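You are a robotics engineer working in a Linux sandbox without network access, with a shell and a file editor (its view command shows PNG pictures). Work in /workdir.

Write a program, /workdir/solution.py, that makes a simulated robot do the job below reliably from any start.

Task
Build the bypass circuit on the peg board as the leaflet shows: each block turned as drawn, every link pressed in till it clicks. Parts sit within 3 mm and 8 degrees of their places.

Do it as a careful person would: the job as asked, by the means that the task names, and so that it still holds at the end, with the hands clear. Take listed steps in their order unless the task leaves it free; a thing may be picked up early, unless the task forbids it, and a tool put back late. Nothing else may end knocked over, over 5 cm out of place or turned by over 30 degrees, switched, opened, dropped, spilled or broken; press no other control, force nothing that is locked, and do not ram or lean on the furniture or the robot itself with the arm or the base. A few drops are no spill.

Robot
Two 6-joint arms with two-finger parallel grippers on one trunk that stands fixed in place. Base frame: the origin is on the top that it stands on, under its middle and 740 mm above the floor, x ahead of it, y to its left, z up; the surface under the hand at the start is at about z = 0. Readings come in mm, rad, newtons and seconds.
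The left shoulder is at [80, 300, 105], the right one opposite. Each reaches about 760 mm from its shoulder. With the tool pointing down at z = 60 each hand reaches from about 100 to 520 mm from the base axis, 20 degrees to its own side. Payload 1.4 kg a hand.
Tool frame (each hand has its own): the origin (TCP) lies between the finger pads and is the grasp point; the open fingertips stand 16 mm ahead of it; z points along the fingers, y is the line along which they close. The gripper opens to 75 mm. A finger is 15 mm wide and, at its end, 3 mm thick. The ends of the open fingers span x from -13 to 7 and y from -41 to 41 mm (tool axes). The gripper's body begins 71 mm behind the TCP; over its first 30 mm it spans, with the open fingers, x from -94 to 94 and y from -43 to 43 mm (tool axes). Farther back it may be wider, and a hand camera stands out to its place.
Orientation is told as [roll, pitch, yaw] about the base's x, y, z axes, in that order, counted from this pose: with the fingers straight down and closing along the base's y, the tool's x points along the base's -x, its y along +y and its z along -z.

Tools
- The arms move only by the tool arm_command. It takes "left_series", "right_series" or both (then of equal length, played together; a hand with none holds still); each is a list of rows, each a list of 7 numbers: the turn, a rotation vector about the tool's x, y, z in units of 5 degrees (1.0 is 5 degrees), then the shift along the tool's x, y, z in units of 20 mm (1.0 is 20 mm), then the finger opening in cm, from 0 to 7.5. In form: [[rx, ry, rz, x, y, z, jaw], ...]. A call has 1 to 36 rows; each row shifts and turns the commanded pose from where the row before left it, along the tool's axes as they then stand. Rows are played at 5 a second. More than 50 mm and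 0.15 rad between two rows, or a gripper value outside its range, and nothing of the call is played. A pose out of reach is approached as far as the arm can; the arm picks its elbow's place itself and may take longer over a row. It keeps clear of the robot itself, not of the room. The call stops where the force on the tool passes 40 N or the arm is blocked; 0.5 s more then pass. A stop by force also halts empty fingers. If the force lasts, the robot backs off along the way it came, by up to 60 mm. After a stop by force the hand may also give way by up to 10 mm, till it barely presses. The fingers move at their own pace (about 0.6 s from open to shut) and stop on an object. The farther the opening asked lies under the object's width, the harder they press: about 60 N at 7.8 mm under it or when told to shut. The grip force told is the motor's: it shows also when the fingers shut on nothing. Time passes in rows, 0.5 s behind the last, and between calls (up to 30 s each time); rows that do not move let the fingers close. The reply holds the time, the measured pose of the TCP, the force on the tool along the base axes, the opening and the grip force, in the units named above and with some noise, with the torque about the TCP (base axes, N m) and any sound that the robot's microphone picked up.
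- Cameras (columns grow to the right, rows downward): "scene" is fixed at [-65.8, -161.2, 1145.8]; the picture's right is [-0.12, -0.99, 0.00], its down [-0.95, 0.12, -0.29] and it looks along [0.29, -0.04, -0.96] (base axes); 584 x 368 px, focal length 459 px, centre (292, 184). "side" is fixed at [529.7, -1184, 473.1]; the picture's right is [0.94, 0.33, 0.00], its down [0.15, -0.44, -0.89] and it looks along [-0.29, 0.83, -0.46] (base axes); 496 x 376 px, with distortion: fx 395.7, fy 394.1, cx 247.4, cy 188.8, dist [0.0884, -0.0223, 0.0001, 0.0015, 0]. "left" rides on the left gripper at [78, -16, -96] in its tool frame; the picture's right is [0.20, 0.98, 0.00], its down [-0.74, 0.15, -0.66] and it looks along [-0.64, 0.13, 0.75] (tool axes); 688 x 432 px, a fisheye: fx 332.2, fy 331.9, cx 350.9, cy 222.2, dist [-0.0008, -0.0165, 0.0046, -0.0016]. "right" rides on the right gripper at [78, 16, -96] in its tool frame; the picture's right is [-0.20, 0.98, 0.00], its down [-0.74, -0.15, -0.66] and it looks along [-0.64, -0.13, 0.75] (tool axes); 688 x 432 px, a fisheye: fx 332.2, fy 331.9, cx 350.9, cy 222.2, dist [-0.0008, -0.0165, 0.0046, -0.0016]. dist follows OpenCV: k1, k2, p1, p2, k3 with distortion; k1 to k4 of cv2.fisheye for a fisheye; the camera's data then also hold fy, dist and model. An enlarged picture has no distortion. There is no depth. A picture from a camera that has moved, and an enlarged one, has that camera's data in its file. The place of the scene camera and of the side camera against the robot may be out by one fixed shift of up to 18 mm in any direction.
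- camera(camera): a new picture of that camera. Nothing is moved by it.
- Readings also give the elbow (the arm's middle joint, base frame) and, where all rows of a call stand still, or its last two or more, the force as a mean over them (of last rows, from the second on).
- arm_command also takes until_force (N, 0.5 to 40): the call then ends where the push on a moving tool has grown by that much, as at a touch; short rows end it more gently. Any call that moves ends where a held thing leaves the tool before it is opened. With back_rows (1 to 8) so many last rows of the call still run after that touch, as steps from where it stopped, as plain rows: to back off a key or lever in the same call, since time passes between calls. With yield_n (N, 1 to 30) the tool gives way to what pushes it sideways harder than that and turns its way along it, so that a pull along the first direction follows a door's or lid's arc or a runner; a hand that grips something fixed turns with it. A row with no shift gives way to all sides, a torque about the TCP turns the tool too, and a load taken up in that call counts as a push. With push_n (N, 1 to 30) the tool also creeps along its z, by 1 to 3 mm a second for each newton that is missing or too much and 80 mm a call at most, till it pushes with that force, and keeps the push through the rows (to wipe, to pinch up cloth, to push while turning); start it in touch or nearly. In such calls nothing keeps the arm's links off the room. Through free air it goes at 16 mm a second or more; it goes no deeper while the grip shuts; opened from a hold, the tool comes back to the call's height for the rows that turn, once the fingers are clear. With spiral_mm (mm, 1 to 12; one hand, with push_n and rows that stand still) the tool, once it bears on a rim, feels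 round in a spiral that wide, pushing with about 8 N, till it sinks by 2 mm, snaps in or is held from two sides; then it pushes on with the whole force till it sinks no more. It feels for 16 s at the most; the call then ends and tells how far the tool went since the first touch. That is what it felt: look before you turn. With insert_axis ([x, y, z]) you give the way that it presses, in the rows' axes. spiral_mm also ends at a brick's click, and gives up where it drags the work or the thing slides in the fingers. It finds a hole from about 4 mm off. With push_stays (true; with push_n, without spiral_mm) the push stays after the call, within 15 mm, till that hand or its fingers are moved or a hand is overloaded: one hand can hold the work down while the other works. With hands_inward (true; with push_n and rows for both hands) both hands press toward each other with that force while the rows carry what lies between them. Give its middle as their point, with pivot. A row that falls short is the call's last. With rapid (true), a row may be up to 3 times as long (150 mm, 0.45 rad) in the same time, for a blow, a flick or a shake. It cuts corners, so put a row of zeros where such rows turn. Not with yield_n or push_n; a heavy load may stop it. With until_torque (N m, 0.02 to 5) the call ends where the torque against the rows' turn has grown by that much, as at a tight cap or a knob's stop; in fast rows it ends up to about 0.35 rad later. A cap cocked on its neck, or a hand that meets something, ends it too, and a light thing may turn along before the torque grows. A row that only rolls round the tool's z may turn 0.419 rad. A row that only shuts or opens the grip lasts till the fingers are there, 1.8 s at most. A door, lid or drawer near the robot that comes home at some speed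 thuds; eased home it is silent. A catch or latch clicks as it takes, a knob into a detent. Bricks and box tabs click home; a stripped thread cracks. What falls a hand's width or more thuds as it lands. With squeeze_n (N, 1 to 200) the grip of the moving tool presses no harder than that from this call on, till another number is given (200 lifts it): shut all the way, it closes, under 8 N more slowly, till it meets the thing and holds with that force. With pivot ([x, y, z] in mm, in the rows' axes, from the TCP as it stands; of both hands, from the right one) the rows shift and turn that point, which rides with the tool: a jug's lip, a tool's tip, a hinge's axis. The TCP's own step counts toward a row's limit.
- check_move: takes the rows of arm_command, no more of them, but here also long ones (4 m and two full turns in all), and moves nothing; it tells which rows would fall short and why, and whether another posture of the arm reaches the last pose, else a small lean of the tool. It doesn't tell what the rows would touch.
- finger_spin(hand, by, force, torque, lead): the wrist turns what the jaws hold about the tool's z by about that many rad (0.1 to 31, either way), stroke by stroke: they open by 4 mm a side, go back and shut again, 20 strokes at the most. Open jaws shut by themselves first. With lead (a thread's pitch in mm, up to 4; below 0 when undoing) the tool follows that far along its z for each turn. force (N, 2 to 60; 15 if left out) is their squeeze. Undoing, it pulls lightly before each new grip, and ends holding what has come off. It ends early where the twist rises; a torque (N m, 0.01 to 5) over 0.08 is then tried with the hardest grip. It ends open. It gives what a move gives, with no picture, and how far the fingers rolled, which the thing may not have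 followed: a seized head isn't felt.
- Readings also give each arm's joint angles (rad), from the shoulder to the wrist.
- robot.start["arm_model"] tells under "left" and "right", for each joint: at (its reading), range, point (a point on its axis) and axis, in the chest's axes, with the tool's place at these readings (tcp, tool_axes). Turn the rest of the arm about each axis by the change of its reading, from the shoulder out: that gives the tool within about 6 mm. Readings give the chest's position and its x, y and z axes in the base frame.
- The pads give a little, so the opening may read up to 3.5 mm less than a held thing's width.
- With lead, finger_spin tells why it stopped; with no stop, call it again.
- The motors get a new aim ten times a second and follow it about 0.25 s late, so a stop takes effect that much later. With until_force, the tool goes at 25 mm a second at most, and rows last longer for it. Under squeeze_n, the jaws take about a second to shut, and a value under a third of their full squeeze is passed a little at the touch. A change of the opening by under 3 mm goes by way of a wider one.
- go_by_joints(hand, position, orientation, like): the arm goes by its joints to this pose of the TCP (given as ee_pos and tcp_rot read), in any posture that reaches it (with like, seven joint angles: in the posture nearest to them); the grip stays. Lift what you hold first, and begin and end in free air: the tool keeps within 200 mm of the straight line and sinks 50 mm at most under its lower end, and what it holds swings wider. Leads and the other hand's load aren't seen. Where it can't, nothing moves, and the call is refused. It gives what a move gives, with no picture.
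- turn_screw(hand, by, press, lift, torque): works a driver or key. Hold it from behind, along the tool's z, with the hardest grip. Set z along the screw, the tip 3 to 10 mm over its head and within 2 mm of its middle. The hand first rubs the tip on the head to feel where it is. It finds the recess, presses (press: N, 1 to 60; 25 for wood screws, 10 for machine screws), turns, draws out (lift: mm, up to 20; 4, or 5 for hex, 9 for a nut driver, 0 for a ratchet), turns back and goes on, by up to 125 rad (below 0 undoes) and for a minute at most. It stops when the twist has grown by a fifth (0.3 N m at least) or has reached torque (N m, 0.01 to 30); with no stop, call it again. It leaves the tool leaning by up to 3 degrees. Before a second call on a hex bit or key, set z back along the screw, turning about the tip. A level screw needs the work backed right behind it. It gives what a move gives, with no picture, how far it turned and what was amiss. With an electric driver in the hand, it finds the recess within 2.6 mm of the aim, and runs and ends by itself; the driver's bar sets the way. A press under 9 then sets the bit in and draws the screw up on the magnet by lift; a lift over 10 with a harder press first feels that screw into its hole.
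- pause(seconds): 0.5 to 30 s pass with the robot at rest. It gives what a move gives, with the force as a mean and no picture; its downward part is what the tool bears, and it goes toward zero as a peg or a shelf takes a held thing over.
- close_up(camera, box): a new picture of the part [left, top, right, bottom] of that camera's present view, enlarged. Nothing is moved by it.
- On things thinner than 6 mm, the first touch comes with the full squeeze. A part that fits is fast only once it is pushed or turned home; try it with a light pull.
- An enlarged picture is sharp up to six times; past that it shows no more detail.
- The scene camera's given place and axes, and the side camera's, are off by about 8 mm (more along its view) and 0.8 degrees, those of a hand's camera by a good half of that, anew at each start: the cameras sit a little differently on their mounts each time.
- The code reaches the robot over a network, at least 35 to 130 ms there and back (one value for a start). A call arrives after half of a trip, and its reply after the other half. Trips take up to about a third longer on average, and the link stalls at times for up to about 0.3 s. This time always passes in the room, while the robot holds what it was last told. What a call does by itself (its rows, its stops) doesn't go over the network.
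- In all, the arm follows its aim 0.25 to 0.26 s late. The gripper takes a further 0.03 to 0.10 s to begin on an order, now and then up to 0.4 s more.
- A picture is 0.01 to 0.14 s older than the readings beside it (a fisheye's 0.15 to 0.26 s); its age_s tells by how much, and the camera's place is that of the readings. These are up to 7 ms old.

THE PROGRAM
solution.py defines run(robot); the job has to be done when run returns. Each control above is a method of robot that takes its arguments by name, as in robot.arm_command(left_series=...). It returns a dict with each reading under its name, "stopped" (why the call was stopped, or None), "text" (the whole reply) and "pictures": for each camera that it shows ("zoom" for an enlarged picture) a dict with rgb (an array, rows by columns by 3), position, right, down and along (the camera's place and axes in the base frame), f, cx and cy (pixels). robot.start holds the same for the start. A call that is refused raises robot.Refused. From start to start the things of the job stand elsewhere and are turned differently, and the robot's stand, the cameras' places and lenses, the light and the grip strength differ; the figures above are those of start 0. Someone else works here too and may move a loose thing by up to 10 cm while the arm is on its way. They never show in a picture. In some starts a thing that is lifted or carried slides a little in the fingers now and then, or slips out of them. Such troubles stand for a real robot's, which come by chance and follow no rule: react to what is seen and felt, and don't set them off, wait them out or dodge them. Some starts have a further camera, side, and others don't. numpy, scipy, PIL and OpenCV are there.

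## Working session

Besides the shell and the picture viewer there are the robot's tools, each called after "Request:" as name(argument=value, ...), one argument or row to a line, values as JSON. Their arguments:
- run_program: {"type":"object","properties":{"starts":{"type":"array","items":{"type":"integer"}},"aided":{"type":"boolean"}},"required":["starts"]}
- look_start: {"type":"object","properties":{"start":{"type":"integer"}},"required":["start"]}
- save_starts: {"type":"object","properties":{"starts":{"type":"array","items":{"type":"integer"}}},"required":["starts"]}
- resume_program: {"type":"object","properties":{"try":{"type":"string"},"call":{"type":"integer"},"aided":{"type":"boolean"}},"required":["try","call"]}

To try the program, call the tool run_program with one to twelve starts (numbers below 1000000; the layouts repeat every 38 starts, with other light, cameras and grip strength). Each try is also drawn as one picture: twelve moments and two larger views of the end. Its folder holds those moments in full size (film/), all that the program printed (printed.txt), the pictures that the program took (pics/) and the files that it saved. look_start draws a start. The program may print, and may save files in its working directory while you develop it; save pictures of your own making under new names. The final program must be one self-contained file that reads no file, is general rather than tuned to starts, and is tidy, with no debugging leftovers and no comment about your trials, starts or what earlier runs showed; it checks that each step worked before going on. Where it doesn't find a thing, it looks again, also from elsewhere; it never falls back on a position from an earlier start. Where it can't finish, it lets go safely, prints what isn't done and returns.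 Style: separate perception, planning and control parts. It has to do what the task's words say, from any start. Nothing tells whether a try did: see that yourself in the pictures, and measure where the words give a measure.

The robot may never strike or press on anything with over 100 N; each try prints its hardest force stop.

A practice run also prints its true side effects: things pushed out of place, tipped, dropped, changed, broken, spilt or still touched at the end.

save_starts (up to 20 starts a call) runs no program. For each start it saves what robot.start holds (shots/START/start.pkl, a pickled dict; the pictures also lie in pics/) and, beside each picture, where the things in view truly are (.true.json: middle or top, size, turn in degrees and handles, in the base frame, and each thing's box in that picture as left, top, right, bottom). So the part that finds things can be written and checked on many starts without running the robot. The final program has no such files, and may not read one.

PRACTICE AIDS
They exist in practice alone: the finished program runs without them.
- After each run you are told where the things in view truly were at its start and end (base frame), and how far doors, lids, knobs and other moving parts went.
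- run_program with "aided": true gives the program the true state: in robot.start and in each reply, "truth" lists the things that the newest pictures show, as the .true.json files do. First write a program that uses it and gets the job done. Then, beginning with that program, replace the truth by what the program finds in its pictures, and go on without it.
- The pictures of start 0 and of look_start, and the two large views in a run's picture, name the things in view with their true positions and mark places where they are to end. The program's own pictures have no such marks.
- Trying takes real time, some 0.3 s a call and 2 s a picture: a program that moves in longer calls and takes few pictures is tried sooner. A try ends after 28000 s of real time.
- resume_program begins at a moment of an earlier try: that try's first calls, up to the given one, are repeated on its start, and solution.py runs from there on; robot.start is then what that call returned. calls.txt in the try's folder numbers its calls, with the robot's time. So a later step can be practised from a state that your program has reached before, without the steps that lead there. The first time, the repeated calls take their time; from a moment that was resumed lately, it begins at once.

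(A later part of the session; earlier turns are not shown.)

```bash
cd /workdir/src && cat 40_room.py 45_grasps.py 50_planner.py
```

```text
# ======================================================================
# Planning: room for the arms, and paths
# ======================================================================

ARM_PIECES = [  # the index of the joint frame that carries the piece, and the piece
    (0, coarse_box((-36, -36, -105), (36, 36, 0))),
    (1, coarse_box((-36, -42, -36), (36, 42, 306))),
    (2, coarse_box((-42, -45, -42), (80, 45, 92))),
    (2, coarse_box((60, -38, 26), (278, 38, 94))),
    (3, coarse_box((-45, -42, -108), (52, 42, 34))),
    (5, coarse_box((-34, -34, -70), (34, 34, 34))),
    (6, coarse_box((-96, -44, -101), (9, 44, -62))),
]
CAMERA_CASE = box((-12, -12, -22), (12, 12, 2), spacing=8.0)
CAMERA_STALK = coarse_box((0, -24, -125), (80, 24, -100))
KEEP_OUT = np.array([(84, -22, -128, 65), (-36, 0, -68, 119), (-23, 0, 19, 103)])   # spheres that bar the upper arm
HAND_SPHERES = np.array([(79, -8, -133, 63), (-12, 35, -26, 66), (-41, -7, -105, 114), (-6, -31, -13, 60)])
TRUNK_RODS = np.array([(55, 220, 44, 0, 160, 0, 0), (0, 0, 0, 0, 0, 41, 14), (0, 0, 90, -210, 0, 490, -16)])
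FINGER_BODIES = {side: [Solid(piece.corners, spacing=3.0 + 5 * index) for index, piece in enumerate(pieces)]
                 + [box((-95, min(side, 26 * side), -71), (7, max(side, 26 * side), -42), spacing=10.0)]
                 for side, pieces in FINGER_PIECES.items()}


def hand_bodies(side, tool, opening):
    bodies = [Body(piece, tool @ shift(0, finger * opening / 2, 0), margin)
              for finger, pieces in FINGER_BODIES.items() for piece, margin in zip(pieces, (0.0, 1.0, 3.0))]
    return bodies + [Body(CAMERA_CASE, tool @ MOUNTS[side], 3.0), Body(CAMERA_STALK, tool, 3.0)]


def arm_bodies(side, joints, opening):
    """All of an arm, from its foot to its fingers."""
    frames = joint_frames(side, joints)
    return [Body(piece, frames[index], 4.0) for index, piece in ARM_PIECES] + hand_bodies(side, frames[-1], opening)


def trunk_leeway(side, tool):
    """About how much nearer the robot would let a hand come to the arms' feet and the mast.

    The robot's own check is mimicked by spheres (centre, radius) on the hand and rods (start, run, radius).
    """
    centres = apply(tool, HAND_SPHERES[:, :3] * (1, side, 1))
    centres[:, 1] = np.abs(centres[:, 1])
    offsets, runs = centres[:, None] - TRUNK_RODS[:, :3], TRUNK_RODS[:, 3:6]
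    offsets -= np.clip((offsets * runs).sum(-1) / (runs * runs).sum(-1), 0, 1)[..., None] * runs
    return (np.linalg.norm(offsets, axis=-1) - HAND_SPHERES[:, 3:] - TRUNK_RODS[:, 6]).min()


class Room:
    """What stands in an arm's way, above a floor."""

    def __init__(self, bodies, floor=-np.inf):
        self.bodies, self.floor = bodies, floor
        self.centres = np.array([apply(body.pose, body.solid.centre) for body in bodies])
        self.reaches = np.array([body.solid.radius + body.margin for body in bodies])
        self.planes = [body.solid.planes @ inverse(body.pose) - [0, 0, 0, body.margin] for body in bodies]

    def clearance(self, movers, enough=10.0):
        """The least gap between the movers and the room, margins taken off, or `enough`."""
        def gap(points, planes):
            return (points @ planes[:, :3].T + planes[:, 3]).max(-1).min()

        least = enough
        for mover in movers:
            centre, reach = apply(mover.pose, mover.solid.centre), mover.solid.radius + mover.margin
            if centre[2] - reach - self.floor < least:
                least = min(least, apply(mover.pose, mover.solid.corners)[:, 2].min() - mover.margin - self.floor)
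            for index in np.flatnonzero(np.linalg.norm(self.centres - centre, axis=1) - self.reaches - reach < least):
                if gap(centre, self.planes[index]) - reach < least:
                    body = self.bodies[index]
                    corners = apply(inverse(mover.pose) @ body.pose, body.solid.corners)
                    least = min(least, gap(corners, mover.solid.planes) - body.margin - mover.margin,
                                gap(apply(mover.pose, mover.solid.hull_points), self.planes[index]) - mover.margin)
        return least


@dataclass
class Posture:
    """What decides an arm's outline, apart from its joint angles."""
    side: int
    offsets: np.ndarray
    opening: float = 75.0
    load: Body = None         # a held part, in the tool's frame

    def joints_for(self, tool, spare=0.06):
        """Joint angles that put the tool there and keep off the joints' ends, or None."""
        joints = solve_joints(self.side, tool)
        return joints if joints is not None and self.allows(joints, spare) else None

    def limited(self, joints, spare=0.045):
        """The nearest joint angles that keep off the joints' ends, where the arm would stop."""
        low, high = joint_limits(self.side) + self.offsets
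        return np.clip(joints, low + spare, high - spare)

    def allows(self, joints, spare):
        low, high = joint_limits(self.side)
        if np.any(joints - self.offsets < low + spare) or np.any(joints - self.offsets > high - spare):
            return False
        _, ahead, _, pitch, _, _ = to_cylinder(joints)
        if SHOULDER_OFFSET + ahead - WRIST_LINK * math.sin(pitch) < 70 + 100 * spare:
            return False
        if ahead > 330:
            return True
        frames = joint_frames(self.side, joints - self.offsets)
        centres = apply(inverse(frames[1]) @ frames[-1], KEEP_OUT[:, :3] * (1, self.side, 1))
        centres[:, 2] -= np.clip(centres[:, 2], 0, UPPER_ARM)
        return np.all(np.linalg.norm(centres, axis=1) > KEEP_OUT[:, 3] + 50 * spare)

    def clearance(self, room, joints, enough=10.0):
        """The gap between the arm and the room, and between its fingers and its own foot and upper arm."""
        bodies = arm_bodies(self.side, joints, self.opening)
        load = [Body(self.load.solid, forward(self.side, joints) @ self.load.pose)] if self.load else []
        if to_cylinder(joints)[1] < 280:
            enough = Room(bodies[:2]).clearance(bodies[len(ARM_PIECES):-2] + load, enough)
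        return room.clearance(bodies[2:] + load, enough)


def line_path(posture, start, end, step):
    """Joint angles that take the tool straight from one pose to another, or None."""
    path = [posture.joints_for(tool, -0.1) for tool in poses_between(start, end, step, step / 200)]
    return None if any(joints is None for joints in path) else [posture.limited(joints, 0.01) for joints in path]


def sweep(posture, start, end):
    """Joint angles between two postures, with the wrist kept level as it swings round the arm's foot."""
    a, b = to_cylinder(start), to_cylinder(end)
    heading, ahead, up, pitch, swing, roll = np.abs(b - a)
    length = math.hypot(heading * (max(a[1], b[1]) + 120) + 170 * swing, ahead + 240 * pitch, up) + 45 * roll
    count = int(max(length / 28, math.hypot(heading + roll, pitch, swing) / 0.11)) + 1
    return [posture.limited(from_cylinder(*(a + (b - a) * share))) for share in np.arange(1, count + 1) / count]


def raised(joints, height, inward=0.0, upright=0.0):
    """A posture with the wrist higher, nearer by a share and the hand straighter by a share."""
    heading, ahead, up, pitch, swing, roll = to_cylinder(joints)
    up = min(up + height, 400.0)
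    ahead = min(ahead + inward * (230 - ahead), math.sqrt(505 ** 2 - up ** 2))
    return from_cylinder(heading, ahead, up, pitch * (1 - upright), swing * (1 - upright), roll)


def tucked(joints):
    """A posture with the same heading and roll in which the arm can swing past the mast."""
    return from_cylinder(joints[0], 150.0, 260.0, 0.0, 0.0, joints[5])


def joined(legs):
    """One path of several, with a short halt at each corner."""
    return [joints for leg in legs for joints in leg + leg[-1:]][:-1]


def find_path(posture, room, start, end, wanted=12.0):
    """A free way between two postures, as low as may be, or None."""
    ends = [(to_cylinder(joints), posture.clearance(room, joints, wanted)) for joints in (start, end)]

    def is_free(joints):
        need = min(wanted, *(gap - 1.5 + 0.12 * np.abs((to_cylinder(joints) - place) * [300, 1, 1, 200, 200, 60]).max()
                             for place, gap in ends))
        return posture.allows(joints, -0.1) and posture.clearance(room, joints, need) >= need

    def free_leg(first, last, guesses):
        detours = [[]] + [[raised(joints, height, inward, inward) for joints in (first, last)]
                          for inward in (0.0, 0.4, 1.0) for height in (12, 25, 45, 80, 130)]
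        detours += [[raised(joints, *random.random(3) * [180, 1, 1]) + random.normal(0, [0.25, 0, 0, 0, 0, 0.6])
                     for joints in (first, last)] for _ in range(guesses)]
        paths = (joined(sweep(posture, a, b) for a, b in zip([first, *stops], [*stops, last])) for stops in detours)
        return next((path for path in paths if all(map(is_free, path[::5] + path))), None)

    random = np.random.default_rng(0)
    for guesses, stops in itertools.product((0, 60), ([], [tucked(start), tucked(end)])):
        legs = [free_leg(a, b, guesses) for a, b in zip([start, *stops], [*stops, end])]
        if all(legs):
            return joined(legs)
    return None


def viewpoints(posture, room, target, distances, clearance):
    """Postures (cost, joint angles) in which the hand's camera has the target in front of the fingers."""
    found = []
    for distance, tilt, heading in itertools.product(distances, (0, -18, 18, 34), np.arange(16) * np.pi / 8):
        axes = rot_z(heading) @ rot_y(-tilt * DEG) @ DOWN
        sight = axes @ unit(np.array([-0.45, 0.1 * posture.side, 0.89]))
        eye = target - distance * sight
        joints = posture.joints_for(pose(axes, eye - axes @ MOUNTS[posture.side][:3, 3]), 0.12)
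        if (joints is not None and trunk_leeway(posture.side, forward(posture.side, joints)) > 15
                and posture.clearance(room, joints, clearance) >= clearance
                and not hidden((target - 40 * sight)[None], eye, room.bodies)[0]):
            found.append((distance / 60 + abs(tilt) / 25, joints))
    return found


# ======================================================================
# Planning: grasps and handovers
# ======================================================================

@dataclass(eq=False)
class Grasp:
    pose: np.ndarray          # of the tool, in the part's frame
    axis: int                 # the part's axis along which the fingers close
    width: float
    cost: float = 0.0
    entry: np.ndarray = None  # the tool's pose before the fingers close, which may turn the part
    span: float = None        # the width that the part shows to the fingers then
    is_measured: bool = False

    def __post_init__(self):
        if self.entry is None:
            self.entry, self.span = self.pose, self.width


def grasps(kind, part_pose):
    """The ways to pinch a part from above, the best first."""
    down = -part_pose[2, :3]
    found = []
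    for axis, sign in itertools.product(range(3), (1, -1)):
        if abs(down[axis]) > np.sin(28 * DEG):
            continue
        closing = sign * np.eye(3)[axis]
        ahead = unit(down - down[axis] * np.eye(3)[axis])
        across = np.cross(closing, ahead)
        half_depth, half_length = 0.5 / np.max(np.abs([ahead, across]) / kind.widths, 1)
        is_narrow = half_length < 10 or (kind.is_link and axis == 2)      # an end, or the room between the pins
        slides = (0, -3, 3) if is_narrow else (0, -8, 8, -15, 15) if kind.is_link else (0, -8, 8)
        for lean, overlap, slide in itertools.product((0, -14, 14, -28, 26, -38, -46), (1.0, 0.6), slides):
            axes = np.stack([across, closing, ahead], 1) @ rot_y(lean * DEG)
            lowest = max(ahead @ axes @ [x, 0, FINGERTIP] for x in (-7, 6))
            pad = across @ axes @ PADS
            depth = overlap * min(2 * half_depth - 2.8, 13.0) - half_depth
            position = kind.centre + (depth - lowest) * ahead + (slide - pad) * across
            found.append(Grasp(pose(axes, position), axis, kind.widths[axis],
                               (lean / 20) ** 2 + 5 * (1 - overlap) + 1.5 * bool(slide) + 1.5 * (abs(slide) > 10)))
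    return sorted(found, key=lambda grasp: grasp.cost)


def varied(grasp, yaw=0.0, roll=0.0, one_gap=0.0, other_gap=0.0):
    """A variant of a grasp that meets the part at an angle, in degrees, or with more room beside each finger.

    The fingers turn the part square and centre it as they close.
    """
    closing, pads = grasp.pose[:3, 1], apply(grasp.pose, PADS)
    along = np.eye(3)[np.argmax(np.abs(grasp.pose[:3, 2]))]
    rotation = turn(along * yaw * DEG) @ turn(np.cross(closing, along) * roll * DEG)
    entry = pose(rotation, pads - rotation @ pads) @ grasp.pose @ shift(0, (one_gap - other_gap) / 2, 0)
    span = grasp.width + 30 * math.sin(abs(yaw) * DEG) + 12 * math.sin(abs(roll) * DEG) + one_gap + other_gap
    return replace(grasp, entry=entry, span=span, cost=grasp.cost + (abs(yaw) + abs(roll)) / 10)


def skew_limits(kind, grasp):
    """The yaw and the roll up to which closing fingers turn a part square."""
    return (0, 0) if kind.is_link and grasp.axis == 0 else (30, 20 * kind.is_link)


def skewed(kind, grasp):
    yaw, roll = skew_limits(kind, grasp)
    return [varied(grasp, *angles) for angles in itertools.product({0, -yaw, -yaw / 2, yaw / 2, yaw}, {0, -roll, roll})]


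def eased(kind, grasp, crowding):
    """The variant of a grasp that is the least crowded, by a search along one change at a time."""
    yaw, roll = skew_limits(kind, grasp)
    low, high = np.array([-yaw, -roll, -2.5, -2.5]), np.array([yaw, roll, 8, 8])
    best, least = np.zeros(4), crowding(grasp)
    for share, index, sign in itertools.product((0.25, 0.25, 0.12, 0.12, 0.06), (2, 3, 0, 1), (1, -1)):
        changes = np.clip(best + sign * share * (high - low) * np.eye(4)[index], low, high)
        if np.any(changes != best) and (value := crowding(varied(grasp, *changes))) < least:
            best, least = changes, value
    return varied(grasp, *best)


MEETING_TURNS = Rotation.random(1500, random_state=0).as_matrix()
MEETING_GAP, MEETING_RUN = 9.0, 45.0


def hands_fit(giver, given, taker, taken):
    """The room that two hands leave each other on one part, in the handover and on their ways out."""
    least = 10.0
    for give, take, back, forth in ((0, 1, 0, 0), (0, 1, 0, 12), (1, 0, 0, 0), (1, 0, 12, 0)):
        a = hand_bodies(giver, given.pose @ shift(0, 0, -back), given.width + 2 * MEETING_GAP * give)
        b = hand_bodies(taker, taken.pose @ shift(0, 0, -forth), taken.width + 2 * MEETING_GAP * take)
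        least = min(Room(a).clearance(b, least), Room(b).clearance(a, least))
    return least


def find_meeting(giver, given, taker, taken, room):
    """A pose in the air at which one arm can take a part from the other, or None."""
    options = []
    for position, rotation in itertools.product(((260, 0, 140), (330, 0, 140), (280, 0, 200)), MEETING_TURNS):
        place = pose(rotation, position)
        tools = place @ given.pose, place @ taken.pose
        if max(tool[2, 2] for tool in tools) > 0.2 or (tools[0][1, 2] - tools[1][1, 2]) * giver.side > 0:
            continue
        joints = [posture.joints_for(tool @ shift(0, 0, -back), 0.12)
                  for posture, tool in zip((giver, taker), tools) for back in (0, MEETING_RUN)]
        if all(angles is not None for angles in joints):
            options.append((position[2] / 100 + np.abs(np.array(joints)[:, 3:]).max(), place, joints))
    for _, place, joints in sorted(options, key=lambda option: option[0])[:40]:
        giving, taking = arm_bodies(giver.side, joints[0], 75), arm_bodies(taker.side, joints[2], 75)
        apart = min(Room(a).clearance(b[:6], 25) for a, b in ((giving, taking), (taking, giving)))
        if apart >= 25 and all(posture.clearance(room, angles, 15) >= 15
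                               for posture, angles in zip((giver, giver, taker, taker), joints)):
            return place
    return None


# ======================================================================
# Planning: which part goes where, by which hand
# ======================================================================

HOVER = 35.0
SPOT = Solid([(46 * np.cos(a), 46 * np.sin(a), z) for a in np.arange(12) * np.pi / 6 for z in (1, 20)], spacing=12.0)


def parked(side):
    return np.array([2.3 * side, 0.1, 1.6, 1.44, 0.0, 0.0])


def looking_width(grasp):
    """An opening at which the camera sees the whole part between the fingers."""
    return min(75.0, grasp.span + 44)


@dataclass(frozen=True)
class Care:
    """How much room a grasp has to leave."""
    gap: float                # between the open finger and the part
    clearance: float          # to everything else
    leeway: float             # before the robot itself bars the move
    eases: bool = False
    skews: bool = False
    spares_loose_parts: bool = True


CARES = [Care(6.0, 1.5, 12.0), Care(4.0, 1.0, 6.0, True), Care(4.0, -0.5, 0.0, True, True),
         Care(4.0, -4.0, -8.0, True, True, False)]


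@dataclass
class Delivery:
    """Where a held part goes: into a slot, onto the table, or to the other hand."""
    target: np.ndarray
    cost: float
    slot: Slot = None
    taken: Grasp = None


@dataclass
class Plan:
    part: Part
    side: int
    grasp: Grasp
    care: Care
    hover: np.ndarray         # joint angles above the grasp
    cost: float


def resting(kind, part_pose):
    """The part laid squarely on the table at the origin, the same side up."""
    up = part_pose[2, :3]
    axis = np.argmax(np.abs(up))
    rotation = turn_onto(np.sign(up[axis]) * np.eye(3)[axis], np.array([0.0, 0.0, 1.0]))
    if up[axis] < 0 and axis == 2:
        rotation = rot_x(np.pi)
    centred = pose(rotation, -rotation @ kind.centre)
    return lifted(centred, -apply(centred, kind.bounds.corners)[:, 2].min())


def hanging(kind, grasp):
    """The part as a hand that points straight down holds it, with it or the fingertips on the table."""
    part_pose = pose(DOWN) @ inverse(grasp.pose)
    return lifted(part_pose, max(FINGERTIP, -apply(part_pose, kind.bounds.corners)[:, 2].min()))


class Planner:
    """Plans the next move of one part toward the open slots of its kind."""

    def __init__(self, layout, part, slots, joints, care):
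        self.layout, self.part, self.kind, self.joints, self.care = layout, part, part.kind, joints, care
        self.others = [other.body for other in layout.loose if other is not part]
        self.slots = [slot for slot in slots if slot.kind is part.kind and self.is_free(layout.board @ slot.pose, -2.0)]
        self.postures = {side: Posture(side, layout.calibration.offsets(side)) for side in joints}
        self.rooms = {side: Room(layout.fixed_bodies() + self.others * care.spares_loose_parts
                                 + arm_bodies(-side, parked(-side), 75), floor=-3.0) for side in joints}
        self.surroundings = Room(layout.fixed_bodies() + self.others)
        self.itself = Room([Body(part.kind.shape.covers[0], part.pose)])
        self.upright_grasps = [grasp for grasp in grasps(part.kind, np.eye(4)) if grasp.cost < 2.0]
        self.into_slot = functools.cache(self._into_slot)

    def is_free(self, part_pose, clearance, bodies=()):
        bodies = [*bodies, *self.others]
        return not bodies or Room(bodies).clearance([Body(self.kind.bounds, part_pose)], clearance) >= clearance

    def access(self, side, part_pose, grasp, picking=False):
        """The cost and the hover posture of picking along the fingers or of placing from above, or None."""
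        posture, tool = self.postures[side], part_pose @ (grasp.entry if picking else grasp.pose)
        hover = backed(tool, HOVER) if picking else lifted(tool, HOVER)
        if (low := posture.joints_for(tool)) is None or (high := posture.joints_for(hover)) is None:
            return None
        leeway = min(20.0, trunk_leeway(side, tool), trunk_leeway(side, hover))
        if leeway < self.care.leeway:
            return None
        opening = (grasp.span if picking else grasp.width) + 2 * self.care.gap
        gap = replace(posture, opening=opening).clearance(self.rooms[side], low, 5.0)
        if gap < self.care.clearance or replace(posture, opening=looking_width(grasp)).clearance(
                self.rooms[side], high, 5.0) < self.care.clearance + 2:
            return None
        tightness = 0.6 * (5.0 - gap) + 4 * picking * max(0.0, 1.5 - gap) + 0.15 * (20.0 - leeway)
        return tightness + 0.3 * abs(low[5]) + 1.5 * max(0.0, 0.9 - high[2]), high

    def _into_slot(self, side, grasp):
        """The best way to seat the part as it is held, or None."""
        if self.kind.is_link and (grasp.axis != 1 or grasp.pose[2, 2] > -np.cos(34 * DEG)):
            return None
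        options = []
        for slot, yaw in itertools.product(self.slots, np.arange(0, 6, self.kind.period)):
            target = self.layout.board @ slot.pose @ pose(rot_z(yaw))
            if access := self.access(side, target, grasp):
                options.append(Delivery(target, access[0], slot))
        return min(options, key=lambda option: option.cost, default=None)

    def spots(self, near):
        """Free places on the table, those first that are near a point and the board."""
        places = self.layout.open_table()
        order = np.argsort(np.linalg.norm(places - near[:2], axis=1)
                           + 1.5 * np.linalg.norm(places - self.layout.board[:2, 3], axis=1))
        return (place for place in places[order] if self.surroundings.clearance([Body(SPOT, shift(*place, 0))]) >= 1.0)

    def onto_table(self, side, grasp, rest, onward):
        """A free place where the part can be set down in this rest, or None.

        With `onward`, a hand must be able to seat it from there.
        """
        if (rest @ grasp.pose)[2, 2] > -0.65:
            return None
        seating = [(other, next_grasp) for next_grasp in self.upright_grasps * onward for other in self.postures
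                   if self.into_slot(other, next_grasp)]
        if onward and not seating:
            return None
        middle = np.array([330.0, 200.0 * side])
        for place in self.spots(self.part.centre if onward else middle):
            options = []
            for yaw in np.arange(12) * np.pi / 6:
                target = flat_pose(*place, yaw) @ rest
                if self.postures[side].joints_for(lifted(target @ grasp.pose, HOVER + 20), 0.15) is None:
                    continue
                costs = [next_grasp.cost for other, next_grasp in seating if self.postures[other].joints_for(
                    lifted(target @ next_grasp.pose, HOVER + 20), 0.25) is not None]
                if costs or not onward:
                    options.append((min(costs, default=0.0), yaw, target))
            for _, _, target in sorted(options, key=lambda option: option[:2]):
                next_picks = (self.access(other, target, next_grasp, True) for other, next_grasp in seating)
                if self.access(side, target, grasp) and (not onward or any(next_picks)):
                    return Delivery(target, 8.0)
        return None

    def to_other_hand(self, side, grasp):
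        """A handover after which the other hand can stand the part upright, or None."""
        takes = [taken for taken in self.upright_grasps if taken.axis != grasp.axis
                 and (not self.kind.is_link or 0 in (taken.axis, grasp.axis))]
        room = Room(self.layout.fixed_bodies(), floor=25.0)
        for taken in sorted(takes, key=lambda taken: taken.cost + 3 * (self.into_slot(-side, taken) is None)):
            if hands_fit(side, grasp, -side, taken) > 1.5:
                meeting = find_meeting(self.postures[side], grasp, self.postures[-side], taken, room)
                if meeting is not None:
                    return Delivery(meeting, 8.0, taken=taken)
        return None

    def ways(self):
        """The kinds of delivery as functions of side and grasp, the best first."""
        rest, upright = resting(self.kind, self.part.pose), resting(self.kind, np.eye(4))
        relay = functools.partial(self.onto_table, rest=upright, onward=True)
        aside = [functools.partial(self.onto_table, rest=attitude, onward=False) for attitude in (upright, rest)]
        if self.part.pose[2, 2] > 0.8:
            return [self.into_slot, relay, aside[0]]
        return [self.into_slot, relay, aside[0], self.to_other_hand, aside[1]]

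    def delivery(self, side, grasp, may_hand_over):
        """What to do with the part as it is now held, or None."""
        ways = [way for way in self.ways() if may_hand_over or way != self.to_other_hand]
        ways.append(functools.partial(self.onto_table, rest=hanging(self.kind, grasp), onward=False))
        return next(filter(None, (way(side, grasp) for way in ways)), None)

    def crowding(self, grasp):
        """A measure of how near the open fingers come to the part and to what is round it."""
        hand = hand_bodies(1, self.part.pose @ grasp.entry, grasp.span + 2 * self.care.gap)
        gaps = [room.clearance(finger, 5.0) for room in (self.surroundings, self.itself)
                for finger in (hand[:2], hand[3:5])]
        return sum(math.exp(-gap / 1.5) for gap in gaps) + 0.01 * grasp.cost

    def options(self, sides):
        """The grasps to consider."""
        plain = grasps(self.kind, self.part.pose)
        options = [variant for grasp in plain for variant in (skewed(self.kind, grasp) if self.care.skews else [grasp])]
        if self.care.eases:
            reachable = [grasp for grasp in plain if any(
                self.postures[side].joints_for(self.part.pose @ grasp.pose) is not None for side in sides)]
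            options += [eased(self.kind, grasp, self.crowding) for grasp in sorted(reachable, key=self.crowding)[:30]]
        return options

    def picks(self, sides, plain_only):
        """Plans to pick the part up, the best first.  A grasp that failed twice is left out."""
        picks = []
        for grasp, side in itertools.product(self.options(sides), sides):
            gaps = [pose_gap(miss, self.part.pose @ grasp.entry) for miss in self.part.misses]
            misses = sum(distance < 12 and angle < 10 * DEG for distance, angle in gaps)
            if misses >= 2 or (plain_only and picks and grasp.cost > 2.0):
                continue
            if access := self.access(side, self.part.pose, grasp, True):
                travel = np.abs(access[1] - self.joints[side]).max()
                cost = grasp.cost + access[0] + 0.8 * min(travel, 1.5) + 3 * misses
                picks.append(Plan(self.part, side, grasp, self.care, access[1], cost))
        return sorted(picks, key=lambda pick: pick.cost)

    def plan(self, sides, direct_only):
        """The grasp by one of these hands that leads to the best delivery, or None."""
        picks = self.picks(sides, direct_only)
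        direct = [replace(pick, cost=pick.cost + delivery.cost) for pick in picks[:40]
                  if (delivery := self.into_slot(pick.side, pick.grasp))]
        best = min(direct, key=lambda pick: pick.cost, default=None)
        if direct_only or (best and best.cost < picks[0].cost + 8):
            return best
        for way in self.ways()[1:]:
            for pick in picks[:40 if way == self.to_other_hand else 6]:
                if way(pick.side, pick.grasp):
                    return replace(pick, cost=pick.cost + 8)
        return best
```

```bash
cd /workdir/src && cat 60_control.py 65_scout.py
```

```text
# ======================================================================
# Control: the arms and their cameras
# ======================================================================

TOUCH = 10.0
ROW_UNITS = np.array([5 * DEG] * 3 + [20] * 3)
DOWNWARD = np.array([0.0, 0.0, -1.0])


class Trouble(Exception):
    """A step didn't work out."""


class Arm:
    """One arm: where it truly is, what it holds, and the calls that move it."""

    def __init__(self, rig, name):
        self.rig, self.name, self.side = rig, name, SIDES[name]
        self.jaw = self.opening = 75.0
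        self.push = 0.0           # the upward force on the tool
        self.part = self.grasp = None
        self.deliveries = 0       # how often it has set out with the held part
        self.play = np.zeros(6)
        self.motor_joints = None

    def read(self, reply):
        told = pose(Rotation.from_euler("xyz", reply[self.name + "_tcp_rot"]).as_matrix() @ DOWN,
                    reply[self.name + "_ee_pos"])
        joints = solve_joints(self.side, told)
        if joints is None:
            angles = np.array(reply[self.name + "_joint angles"])[[0, 1, 3, 4, 5, 6]] - [0, 0, 0, 0, np.pi / 2, 0]
            joints = angles * [-self.side, 1, 1, 1, self.side, self.side]
        if self.motor_joints is not None:
            self.play = np.clip(self.play - (joints - self.motor_joints), -BACKLASH, BACKLASH)
        self.motor_joints = joints
        self.opening, self.push = reply[self.name + "_grip_width"], reply[self.name + "_ft_force"][2]

    @property
    def link_joints(self):
        return self.motor_joints + self.play

    @property
    def tool(self):
        return self.rig.calibration.tool(self.side, self.link_joints)

    @property
    def joints(self):
        """The joint angles of a faultless arm with its tool where this one's is."""
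        joints = solve_joints(self.side, self.tool)
        return self.link_joints + self.rig.calibration.offsets(self.side) if joints is None else joints

    @property
    def camera(self):
        return self.rig.calibration.camera(self.side, self.link_joints)

    @property
    def posture(self):
        load = self.part and Body(self.part.kind.bounds, inverse(self.grasp.pose))
        return Posture(self.side, self.rig.calibration.offsets(self.side), np.clip(self.jaw, self.opening, 75), load)

    @property
    def load(self):
        """The held part as a list of bodies."""
        return [Body(self.part.kind.bounds, self.tool @ inverse(self.grasp.pose), 1.5)] if self.part else []

    @property
    def bodies(self):
        return arm_bodies(self.side, self.joints, self.opening) + self.load

    def load_error(self, target):
        """How far the held part is above where a pose of the tool would put it, and how far aside its worse end is."""
        ends = apply(inverse(self.grasp.pose), [(side * self.part.kind.size[0] / 2, 0, 0) for side in (-1, 1)])
        errors = apply(self.tool, ends) - apply(target, ends)
        return errors[:, 2].mean(), np.abs(errors[:, :2]).max()

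    def holds(self, width):
        return -3.0 < self.opening - width < 2.5

    def check_hold(self):
        if self.part and not self.holds(self.grasp.width):
            raise Trouble(f"the {self.part.kind.name} slipped in the {self.name} hand")

    def _play(self, twists, **options):
        """Play rows; tells whether they were stopped."""
        rows = [[*map(float, twist / ROW_UNITS), min(self.jaw, 75.0) / 10] for twist in twists]
        return bool(self.rig.call("arm_command", **{self.name + "_series": rows}, **options)["stopped"])

    def follow(self, path, force=None):
        """Go through joint angles, one row for each.  With a force, a touch ends it; tells whether one did."""
        for first in range(0, len(path), 24):
            poses = [self.rig.calibration.reading(self.side, self.joints)]
            for joints in path[first:first + 24]:
                poses += poses_between(poses[-1], self.rig.calibration.reading(self.side, joints), 48.0, 0.145)
            twists = [pose_twist(inverse(a) @ b) for a, b in zip(poses, poses[1:] + poses[-1:])]
            stopped = any(self._play(twists[row:row + 36], **({"until_force": force} if force else {}))
                          for row in range(0, len(twists), 36))
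            self.check_hold()
            if stopped and not force:
                raise Trouble(f"the {self.name} arm was stopped: {self.rig.reply['stopped']}")
            if stopped:
                return True
        return False

    def line(self, target, step=15.0, force=None):
        path = line_path(self.posture, self.tool, target, step)
        if path is None:
            raise Trouble(f"the {self.name} hand can't reach its aim")
        return self.follow(path, force)

    def advance(self, target, way, distance):
        """Go to a distance short of a pose along a direction, but not back; tells whether it met something.

        Going back would take the joints through their slack and spoil the aim.
        """
        left = (target[:3, 3] - self.tool[:3, 3]) @ way
        return self.line(shift(*(-min(distance, left - 0.2) * way)) @ target, 4.0, force=TOUCH)

    def approach(self, target, way, distances):
        """Near a pose along a direction in stages, each of which makes up for the last one's error."""
        touched = any(self.advance(target, way, distance) for distance in distances)
        if touched and (target[:3, 3] - self.tool[:3, 3]) @ way > 4:
            raise Trouble(f"the {self.name} hand met something on its way")

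    def set_jaw(self, opening):
        self.jaw = float(opening)
        self._play(np.zeros((2, 6)))

    def grip(self, part, grasp):
        """Shut the fingers on a part.  They square it between them, and leave its other errors as they are."""
        error = pose_twist(inverse(part.pose @ grasp.entry) @ self.tool) * [0, 1, 0, 1, 0, 1]
        self.set_jaw(0)
        if not self.holds(grasp.width):
            raise Trouble(f"the {self.name} hand didn't get the {part.kind.name}")
        self.part, self.deliveries = part, 0
        self.grasp = Grasp(grasp.pose @ twist_pose(error), grasp.axis, grasp.width)

    def release(self, gap):
        self.part = self.grasp = None
        self.set_jaw(self.opening + 2 * gap)

    def picture(self):
        self.rig.call("pause", seconds=0.5)
        return Picture(self.rig.call("camera", camera=self.name)["pictures"][self.name])

    def two_views(self, body, picture):
        """This hand's present view, and an enlargement of the stretch of it that shows a body."""
        pixels = picture.project(apply(inverse(self.camera) @ body.pose, body.solid.corners))
        half = np.clip(0.5 * np.ptp(pixels, axis=0).max() + 15, 60, 200)
        middle = np.clip((pixels.min(0) + pixels.max(0)) / 2, half, [picture.width - half, picture.height - half])
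        corners = np.concatenate([middle - half, middle + half]).tolist()
        close = Picture(self.rig.call("close_up", camera=self.name, box=corners)["pictures"]["zoom"])
        return (picture, self.camera), (close, self.camera)


class Rig:
    """The robot as a whole."""

    def __init__(self, robot):
        self.robot = robot
        self.calibration = Calibration()
        self.arms = {side: Arm(self, name) for name, side in SIDES.items()}
        self.clicks = 0           # links heard going home, less those heard coming out
        self.read(robot.start)

    def read(self, reply):
        self.reply = reply
        heard = str(reply.get("heard"))
        self.clicks += ("snap" in heard or "click" in heard) - ("pop" in heard)
        for arm in self.arms.values():
            arm.read(reply)

    def call(self, name, **arguments):
        try:
            reply = getattr(self.robot, name)(**arguments)
        except self.robot.Refused as refusal:
            raise Trouble(f"a call was refused: {refusal}") from None
        if "left_ee_pos" in reply:
            self.read(reply)
        return reply

    def scene_picture(self):
        """The scene camera's view at about a pixel to the millimetre."""
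        whole = self.call("camera", camera="scene")["pictures"]["scene"]
        scale = min(4, math.ceil(whole["position"][2] / whole["f"] / 1.1))
        size = np.array(whole["rgb"].shape[1::-1]) / scale
        boxes = [[*(size * cell).tolist(), *(size * cell + size).tolist()] for cell in np.ndindex(scale, scale)]
        tiles = [self.call("close_up", camera="scene", box=corners)["pictures"]["zoom"] for corners in boxes]
        return stitched(whole, tiles, scale)


# ======================================================================
# Control: going about and looking
# ======================================================================

class Scout:
    """Moves the arms about the table and keeps the layout up to date from their cameras."""

    def __init__(self, rig):
        self.rig, self.arms, self.calibration = rig, rig.arms, rig.calibration
        self.layout = Layout(rig.calibration)
        self.scene_camera = None
        self.chores = collections.deque()   # looks to take as soon as the hands are free

    def room(self, arm):
        loose = [part.body for part in self.layout.loose]
        return Room(self.layout.fixed_bodies() + loose + self.arms[-arm.side].bodies, BLOCK_HEIGHT)

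    def travel(self, arm, goal, wanted=12.0):
        """Take an arm to a posture by a free way."""
        if goal is None:
            raise Trouble(f"the {arm.name} hand can't reach its aim")
        goal = arm.posture.limited(goal)
        room, tool = self.room(arm), forward(arm.side, goal)
        for attempt in range(3):
            distance, angle = pose_gap(arm.tool, tool)
            if attempt and distance < 8 and angle < 3 * DEG:
                return
            paths = (find_path(arm.posture, room, arm.joints, goal, gap) for gap in (wanted, wanted / 2, 2.0))
            is_near = distance < 20 and angle < 6 * DEG
            path = sweep(arm.posture, arm.joints, goal) if is_near else next(filter(None, paths), None)
            if path is None:
                raise Trouble(f"the {arm.name} arm has no free way")
            arm.follow(path)
        if pose_gap(arm.tool, tool)[0] > 12:
            raise Trouble(f"the {arm.name} arm fell short")

    def park(self, arm, wanted=20.0):
        if np.abs(arm.joints - parked(arm.side)).max() > 0.15:
            self.travel(arm, parked(arm.side), wanted)

    def robot_bodies(self):
        return [body for arm in self.arms.values() for body in arm.bodies]

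    def screens(self, arm):
        """What of the robot can hide things from this arm's camera."""
        return gripper_blockers(arm.tool, arm.opening) + arm.bodies[:2] + arm.load + self.arms[-arm.side].bodies

    def see_fingers(self, arm, picture):
        fit = fit_fingers((picture, arm.camera), arm.tool, arm.opening)
        if fit.support > 0.7:
            self.calibration.see_fingers(arm.side, inverse(arm.camera) @ fit.pose, fit.covariance)

    def see_board(self, arm, picture):
        """The board's pose as this arm has to reckon with it here, or None."""
        doubt = self.calibration.doubt(arm.side, arm.link_joints)
        fit = self.layout.fit_board((picture, arm.camera), self.screens(arm), doubt)
        if fit.support < 0.55 or fit.count < 60:
            return None
        seen = inverse(arm.camera) @ fit.pose
        is_believed = self.calibration.see_board(arm.side, arm.link_joints, seen, fit.covariance)
        return arm.camera @ seen if is_believed else None

    def see_load(self, arm, picture):
        """Measure how the held part sits in the hand."""
        (wide, close), part, grasp = arm.two_views(arm.load[0], picture), arm.part, arm.grasp
        held = inverse(grasp.pose)
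        if not grasp.is_measured:
            held = held_attitude(close, arm.tool, arm.opening, part.kind, held)
        if (held := fit_load(wide, close, arm.tool, arm.opening, part.kind, held, grasp.is_measured)) is None:
            return
        if not grasp.is_measured:
            part.pose = part.pose @ grasp.pose @ held
        arm.grasp = Grasp(inverse(held), int(np.argmax(np.abs(held[1, :3]))), grasp.width, is_measured=True)

    def see_parts(self, arm, picture, point, radius):
        view, screens = (picture, arm.camera), self.screens(arm)
        self.layout.see_rack(view, screens)
        return self.layout.see_parts(view, screens, point[:2] - radius, point[:2] + radius, HAND_DOUBT)

    def views_of(self, point, distances, clearance):
        """Arms and postures from which a point shows, the best first."""
        options = []
        for arm in self.arms.values():
            room = Room(self.layout.fixed_bodies() + arm_bodies(-arm.side, parked(-arm.side), 75), BLOCK_HEIGHT)
            options += [(cost + 0.3 * np.abs(joints - arm.joints).max(), arm, joints) for cost, joints
                        in viewpoints(replace(arm.posture, opening=75.0), room, point, distances, clearance)]
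        return [option[1:] for option in sorted(options, key=lambda option: option[0])]

    def pictures_of(self, point, most, distances=(200, 260), clearance=20.0):
        """Pictures (arm, picture) of a point, each taken from another side."""
        eyes = []
        for arm, joints in self.views_of(point, distances, clearance):
            eye = self.calibration.camera(arm.side, joints)[:3, 3]
            if len(eyes) < most and all(np.linalg.norm(eye - other) > 110 for other in eyes):
                eyes.append(eye)
                self.park(self.arms[-arm.side])
                arm.jaw = 75.0
                self.travel(arm, joints)
                yield arm, arm.picture()

    def find_board(self, scene):
        """Get a first rough place for the board, from the scene camera or else from high over the table."""
        from_hands = ((picture, arm.camera) for y in (-250.0, 0.0, 250.0)
                      for arm, picture in self.pictures_of(np.array([300.0, y, 0.0]), 1, (440,), 60.0))
        for view in itertools.chain([(scene, scene.told)], from_hands):
            for ranges in ((120, 440, 6), (180, 520, 45)):
                fit = locate(self.layout.board_members(), view, shift(320, 0, 0), ranges, spread(0.8, 2, 10, 10))
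                if fit.support > 0.5:
                    self.calibration.state[:3] = *fit.pose[:2, 3], yaw_of(fit.pose)
                    return fit.pose if view[0] is scene else self.layout.board
        raise Trouble("the board was not found")

    def calibrate(self, arm):
        """Learn the arm's errors from those views of the board that tell the most about them."""
        def merit(view):
            cost, joints = view
            doubt = self.calibration.doubt(arm.side, joints) / spread(0.3, 0.3, 1.0, 1.0)
            return np.log1p(doubt ** 2).sum() - 1.2 * cost if good else -abs(cost - 4.7)

        self.park(self.arms[-arm.side], 30.0)
        views = viewpoints(arm.posture, self.room(arm), self.layout.board[:3, 3], (210, 280, 360, 440), 45.0)
        good = 0
        for _ in range(min(8, len(views))):
            _, joints = views.pop(int(np.argmax([merit(view) for view in views])))
            with contextlib.suppress(Trouble):
                self.travel(arm, joints, 45.0)
            picture = arm.picture()
            self.see_fingers(arm, picture)
            good += self.see_board(arm, picture) is not None
            if good == 4:
                break

    def set_up(self):
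        """Clear the scene camera's view, find the board, calibrate both arms on it and take in the table."""
        for arm in self.arms.values():
            self.see_fingers(arm, arm.picture())
            drawn_in = np.array([arm.joints[0], -0.35, 2.0, 1.45, 0.0, 0.0])
            arm.follow(sweep(arm.posture, arm.joints, drawn_in) + sweep(arm.posture, drawn_in, parked(arm.side)))
        scene, robot = self.rig.scene_picture(), self.robot_bodies()
        from_board = inverse(self.find_board(scene)) @ scene.told
        rough = self.layout.board
        self.layout.see_fixed_things((scene, rough @ from_board), robot)
        for arm in sorted(self.arms.values(), key=lambda arm: arm.side * rough[1, 3]):
            self.calibrate(arm)
        self.scene_camera = self.layout.board @ from_board
        self.take_in(scene, robot)

    def take_in(self, scene, robot):
        self.layout.see_fixed_things((scene, self.scene_camera), robot)
        self.layout.see_parts((scene, self.scene_camera), robot, *WORKSPACE, SCENE_DOUBT)

    def survey(self):
        """Look at the whole table again through the scene camera."""
        for arm in self.arms.values():
            self.park(arm)
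        self.take_in(self.rig.scene_picture(), self.robot_bodies())

    def inspect(self, point, kind=None):
        """Look round a point, from a second side too unless a part of this kind turns up."""
        point = np.array([*point[:2], 10.0])
        elsewhere = [part for part in self.layout.loose if np.linalg.norm(part.centre - point) > 40]
        for arm, picture in self.pictures_of(point, 2):
            if any(part.kind is kind and part not in elsewhere for part in self.see_parts(arm, picture, point, 160)):
                return

    def lose(self, part):
        """Forget a part that isn't where it should be, and look for it round there."""
        self.layout.forget(part)
        self.chores.append(functools.partial(self.inspect, part.centre, part.kind))

    def look_further(self, cells, anchor):
        """Look at the stretch of these cells of the table where a part is likeliest to lie."""
        neighbours = np.linalg.norm(cells[:, None] - cells, axis=-1) < 70
        best = np.argmax(neighbours @ np.exp(-np.linalg.norm(cells - anchor[:2, 3], axis=1) / 200))
        point = np.array([*cells[best], 10.0])
        self.layout.cell_doubts[self.layout.near(point, 45)] = HAND_DOUBT
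        for arm, picture in self.pictures_of(point, 1):
            self.see_parts(arm, picture, point, 200)

    def search(self, kinds):
        """The looks to take for a missing part of these kinds, from the quickest to the most thorough."""
        for_links = any(kind.is_link for kind in kinds)
        anchor = self.layout.rack if for_links and self.layout.rack is not None else self.layout.board
        for doubt, most in ((SCENE_DOUBT, 2), (SCENE_DOUBT, 14), (HAND_DOUBT, 40)):
            for hint in [hint for hint in self.layout.hints if hint.kind in kinds][:most]:
                self.layout.hints.remove(hint)
                yield functools.partial(self.inspect, hint.centre, hint.kind)
            for _ in range(most):
                if len(cells := self.layout.unseen(doubt)):
                    yield functools.partial(self.look_further, cells, anchor)
            yield self.survey

    def misfits(self, slots, pictures=()):
        """Those of the slots whose parts are seen from two sides not to sit right."""
        middle = apply(self.layout.board, np.mean([slot.pose[:3, 3] for slot in slots], 0))
        doubts = collections.Counter()
        for arm, picture in itertools.chain(pictures, self.pictures_of(middle, 3)):
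            if (board := self.see_board(arm, picture)) is not None:
                sits = {slot: self.layout.sits((picture, arm.camera), self.screens(arm), board, slot) for slot in slots}
                slots = [slot for slot in slots if not sits[slot]]
                doubts.update(slot for slot in slots if sits[slot] is not None)
            if not slots:
                break
        return [slot for slot in slots if doubts[slot] >= 2]
```

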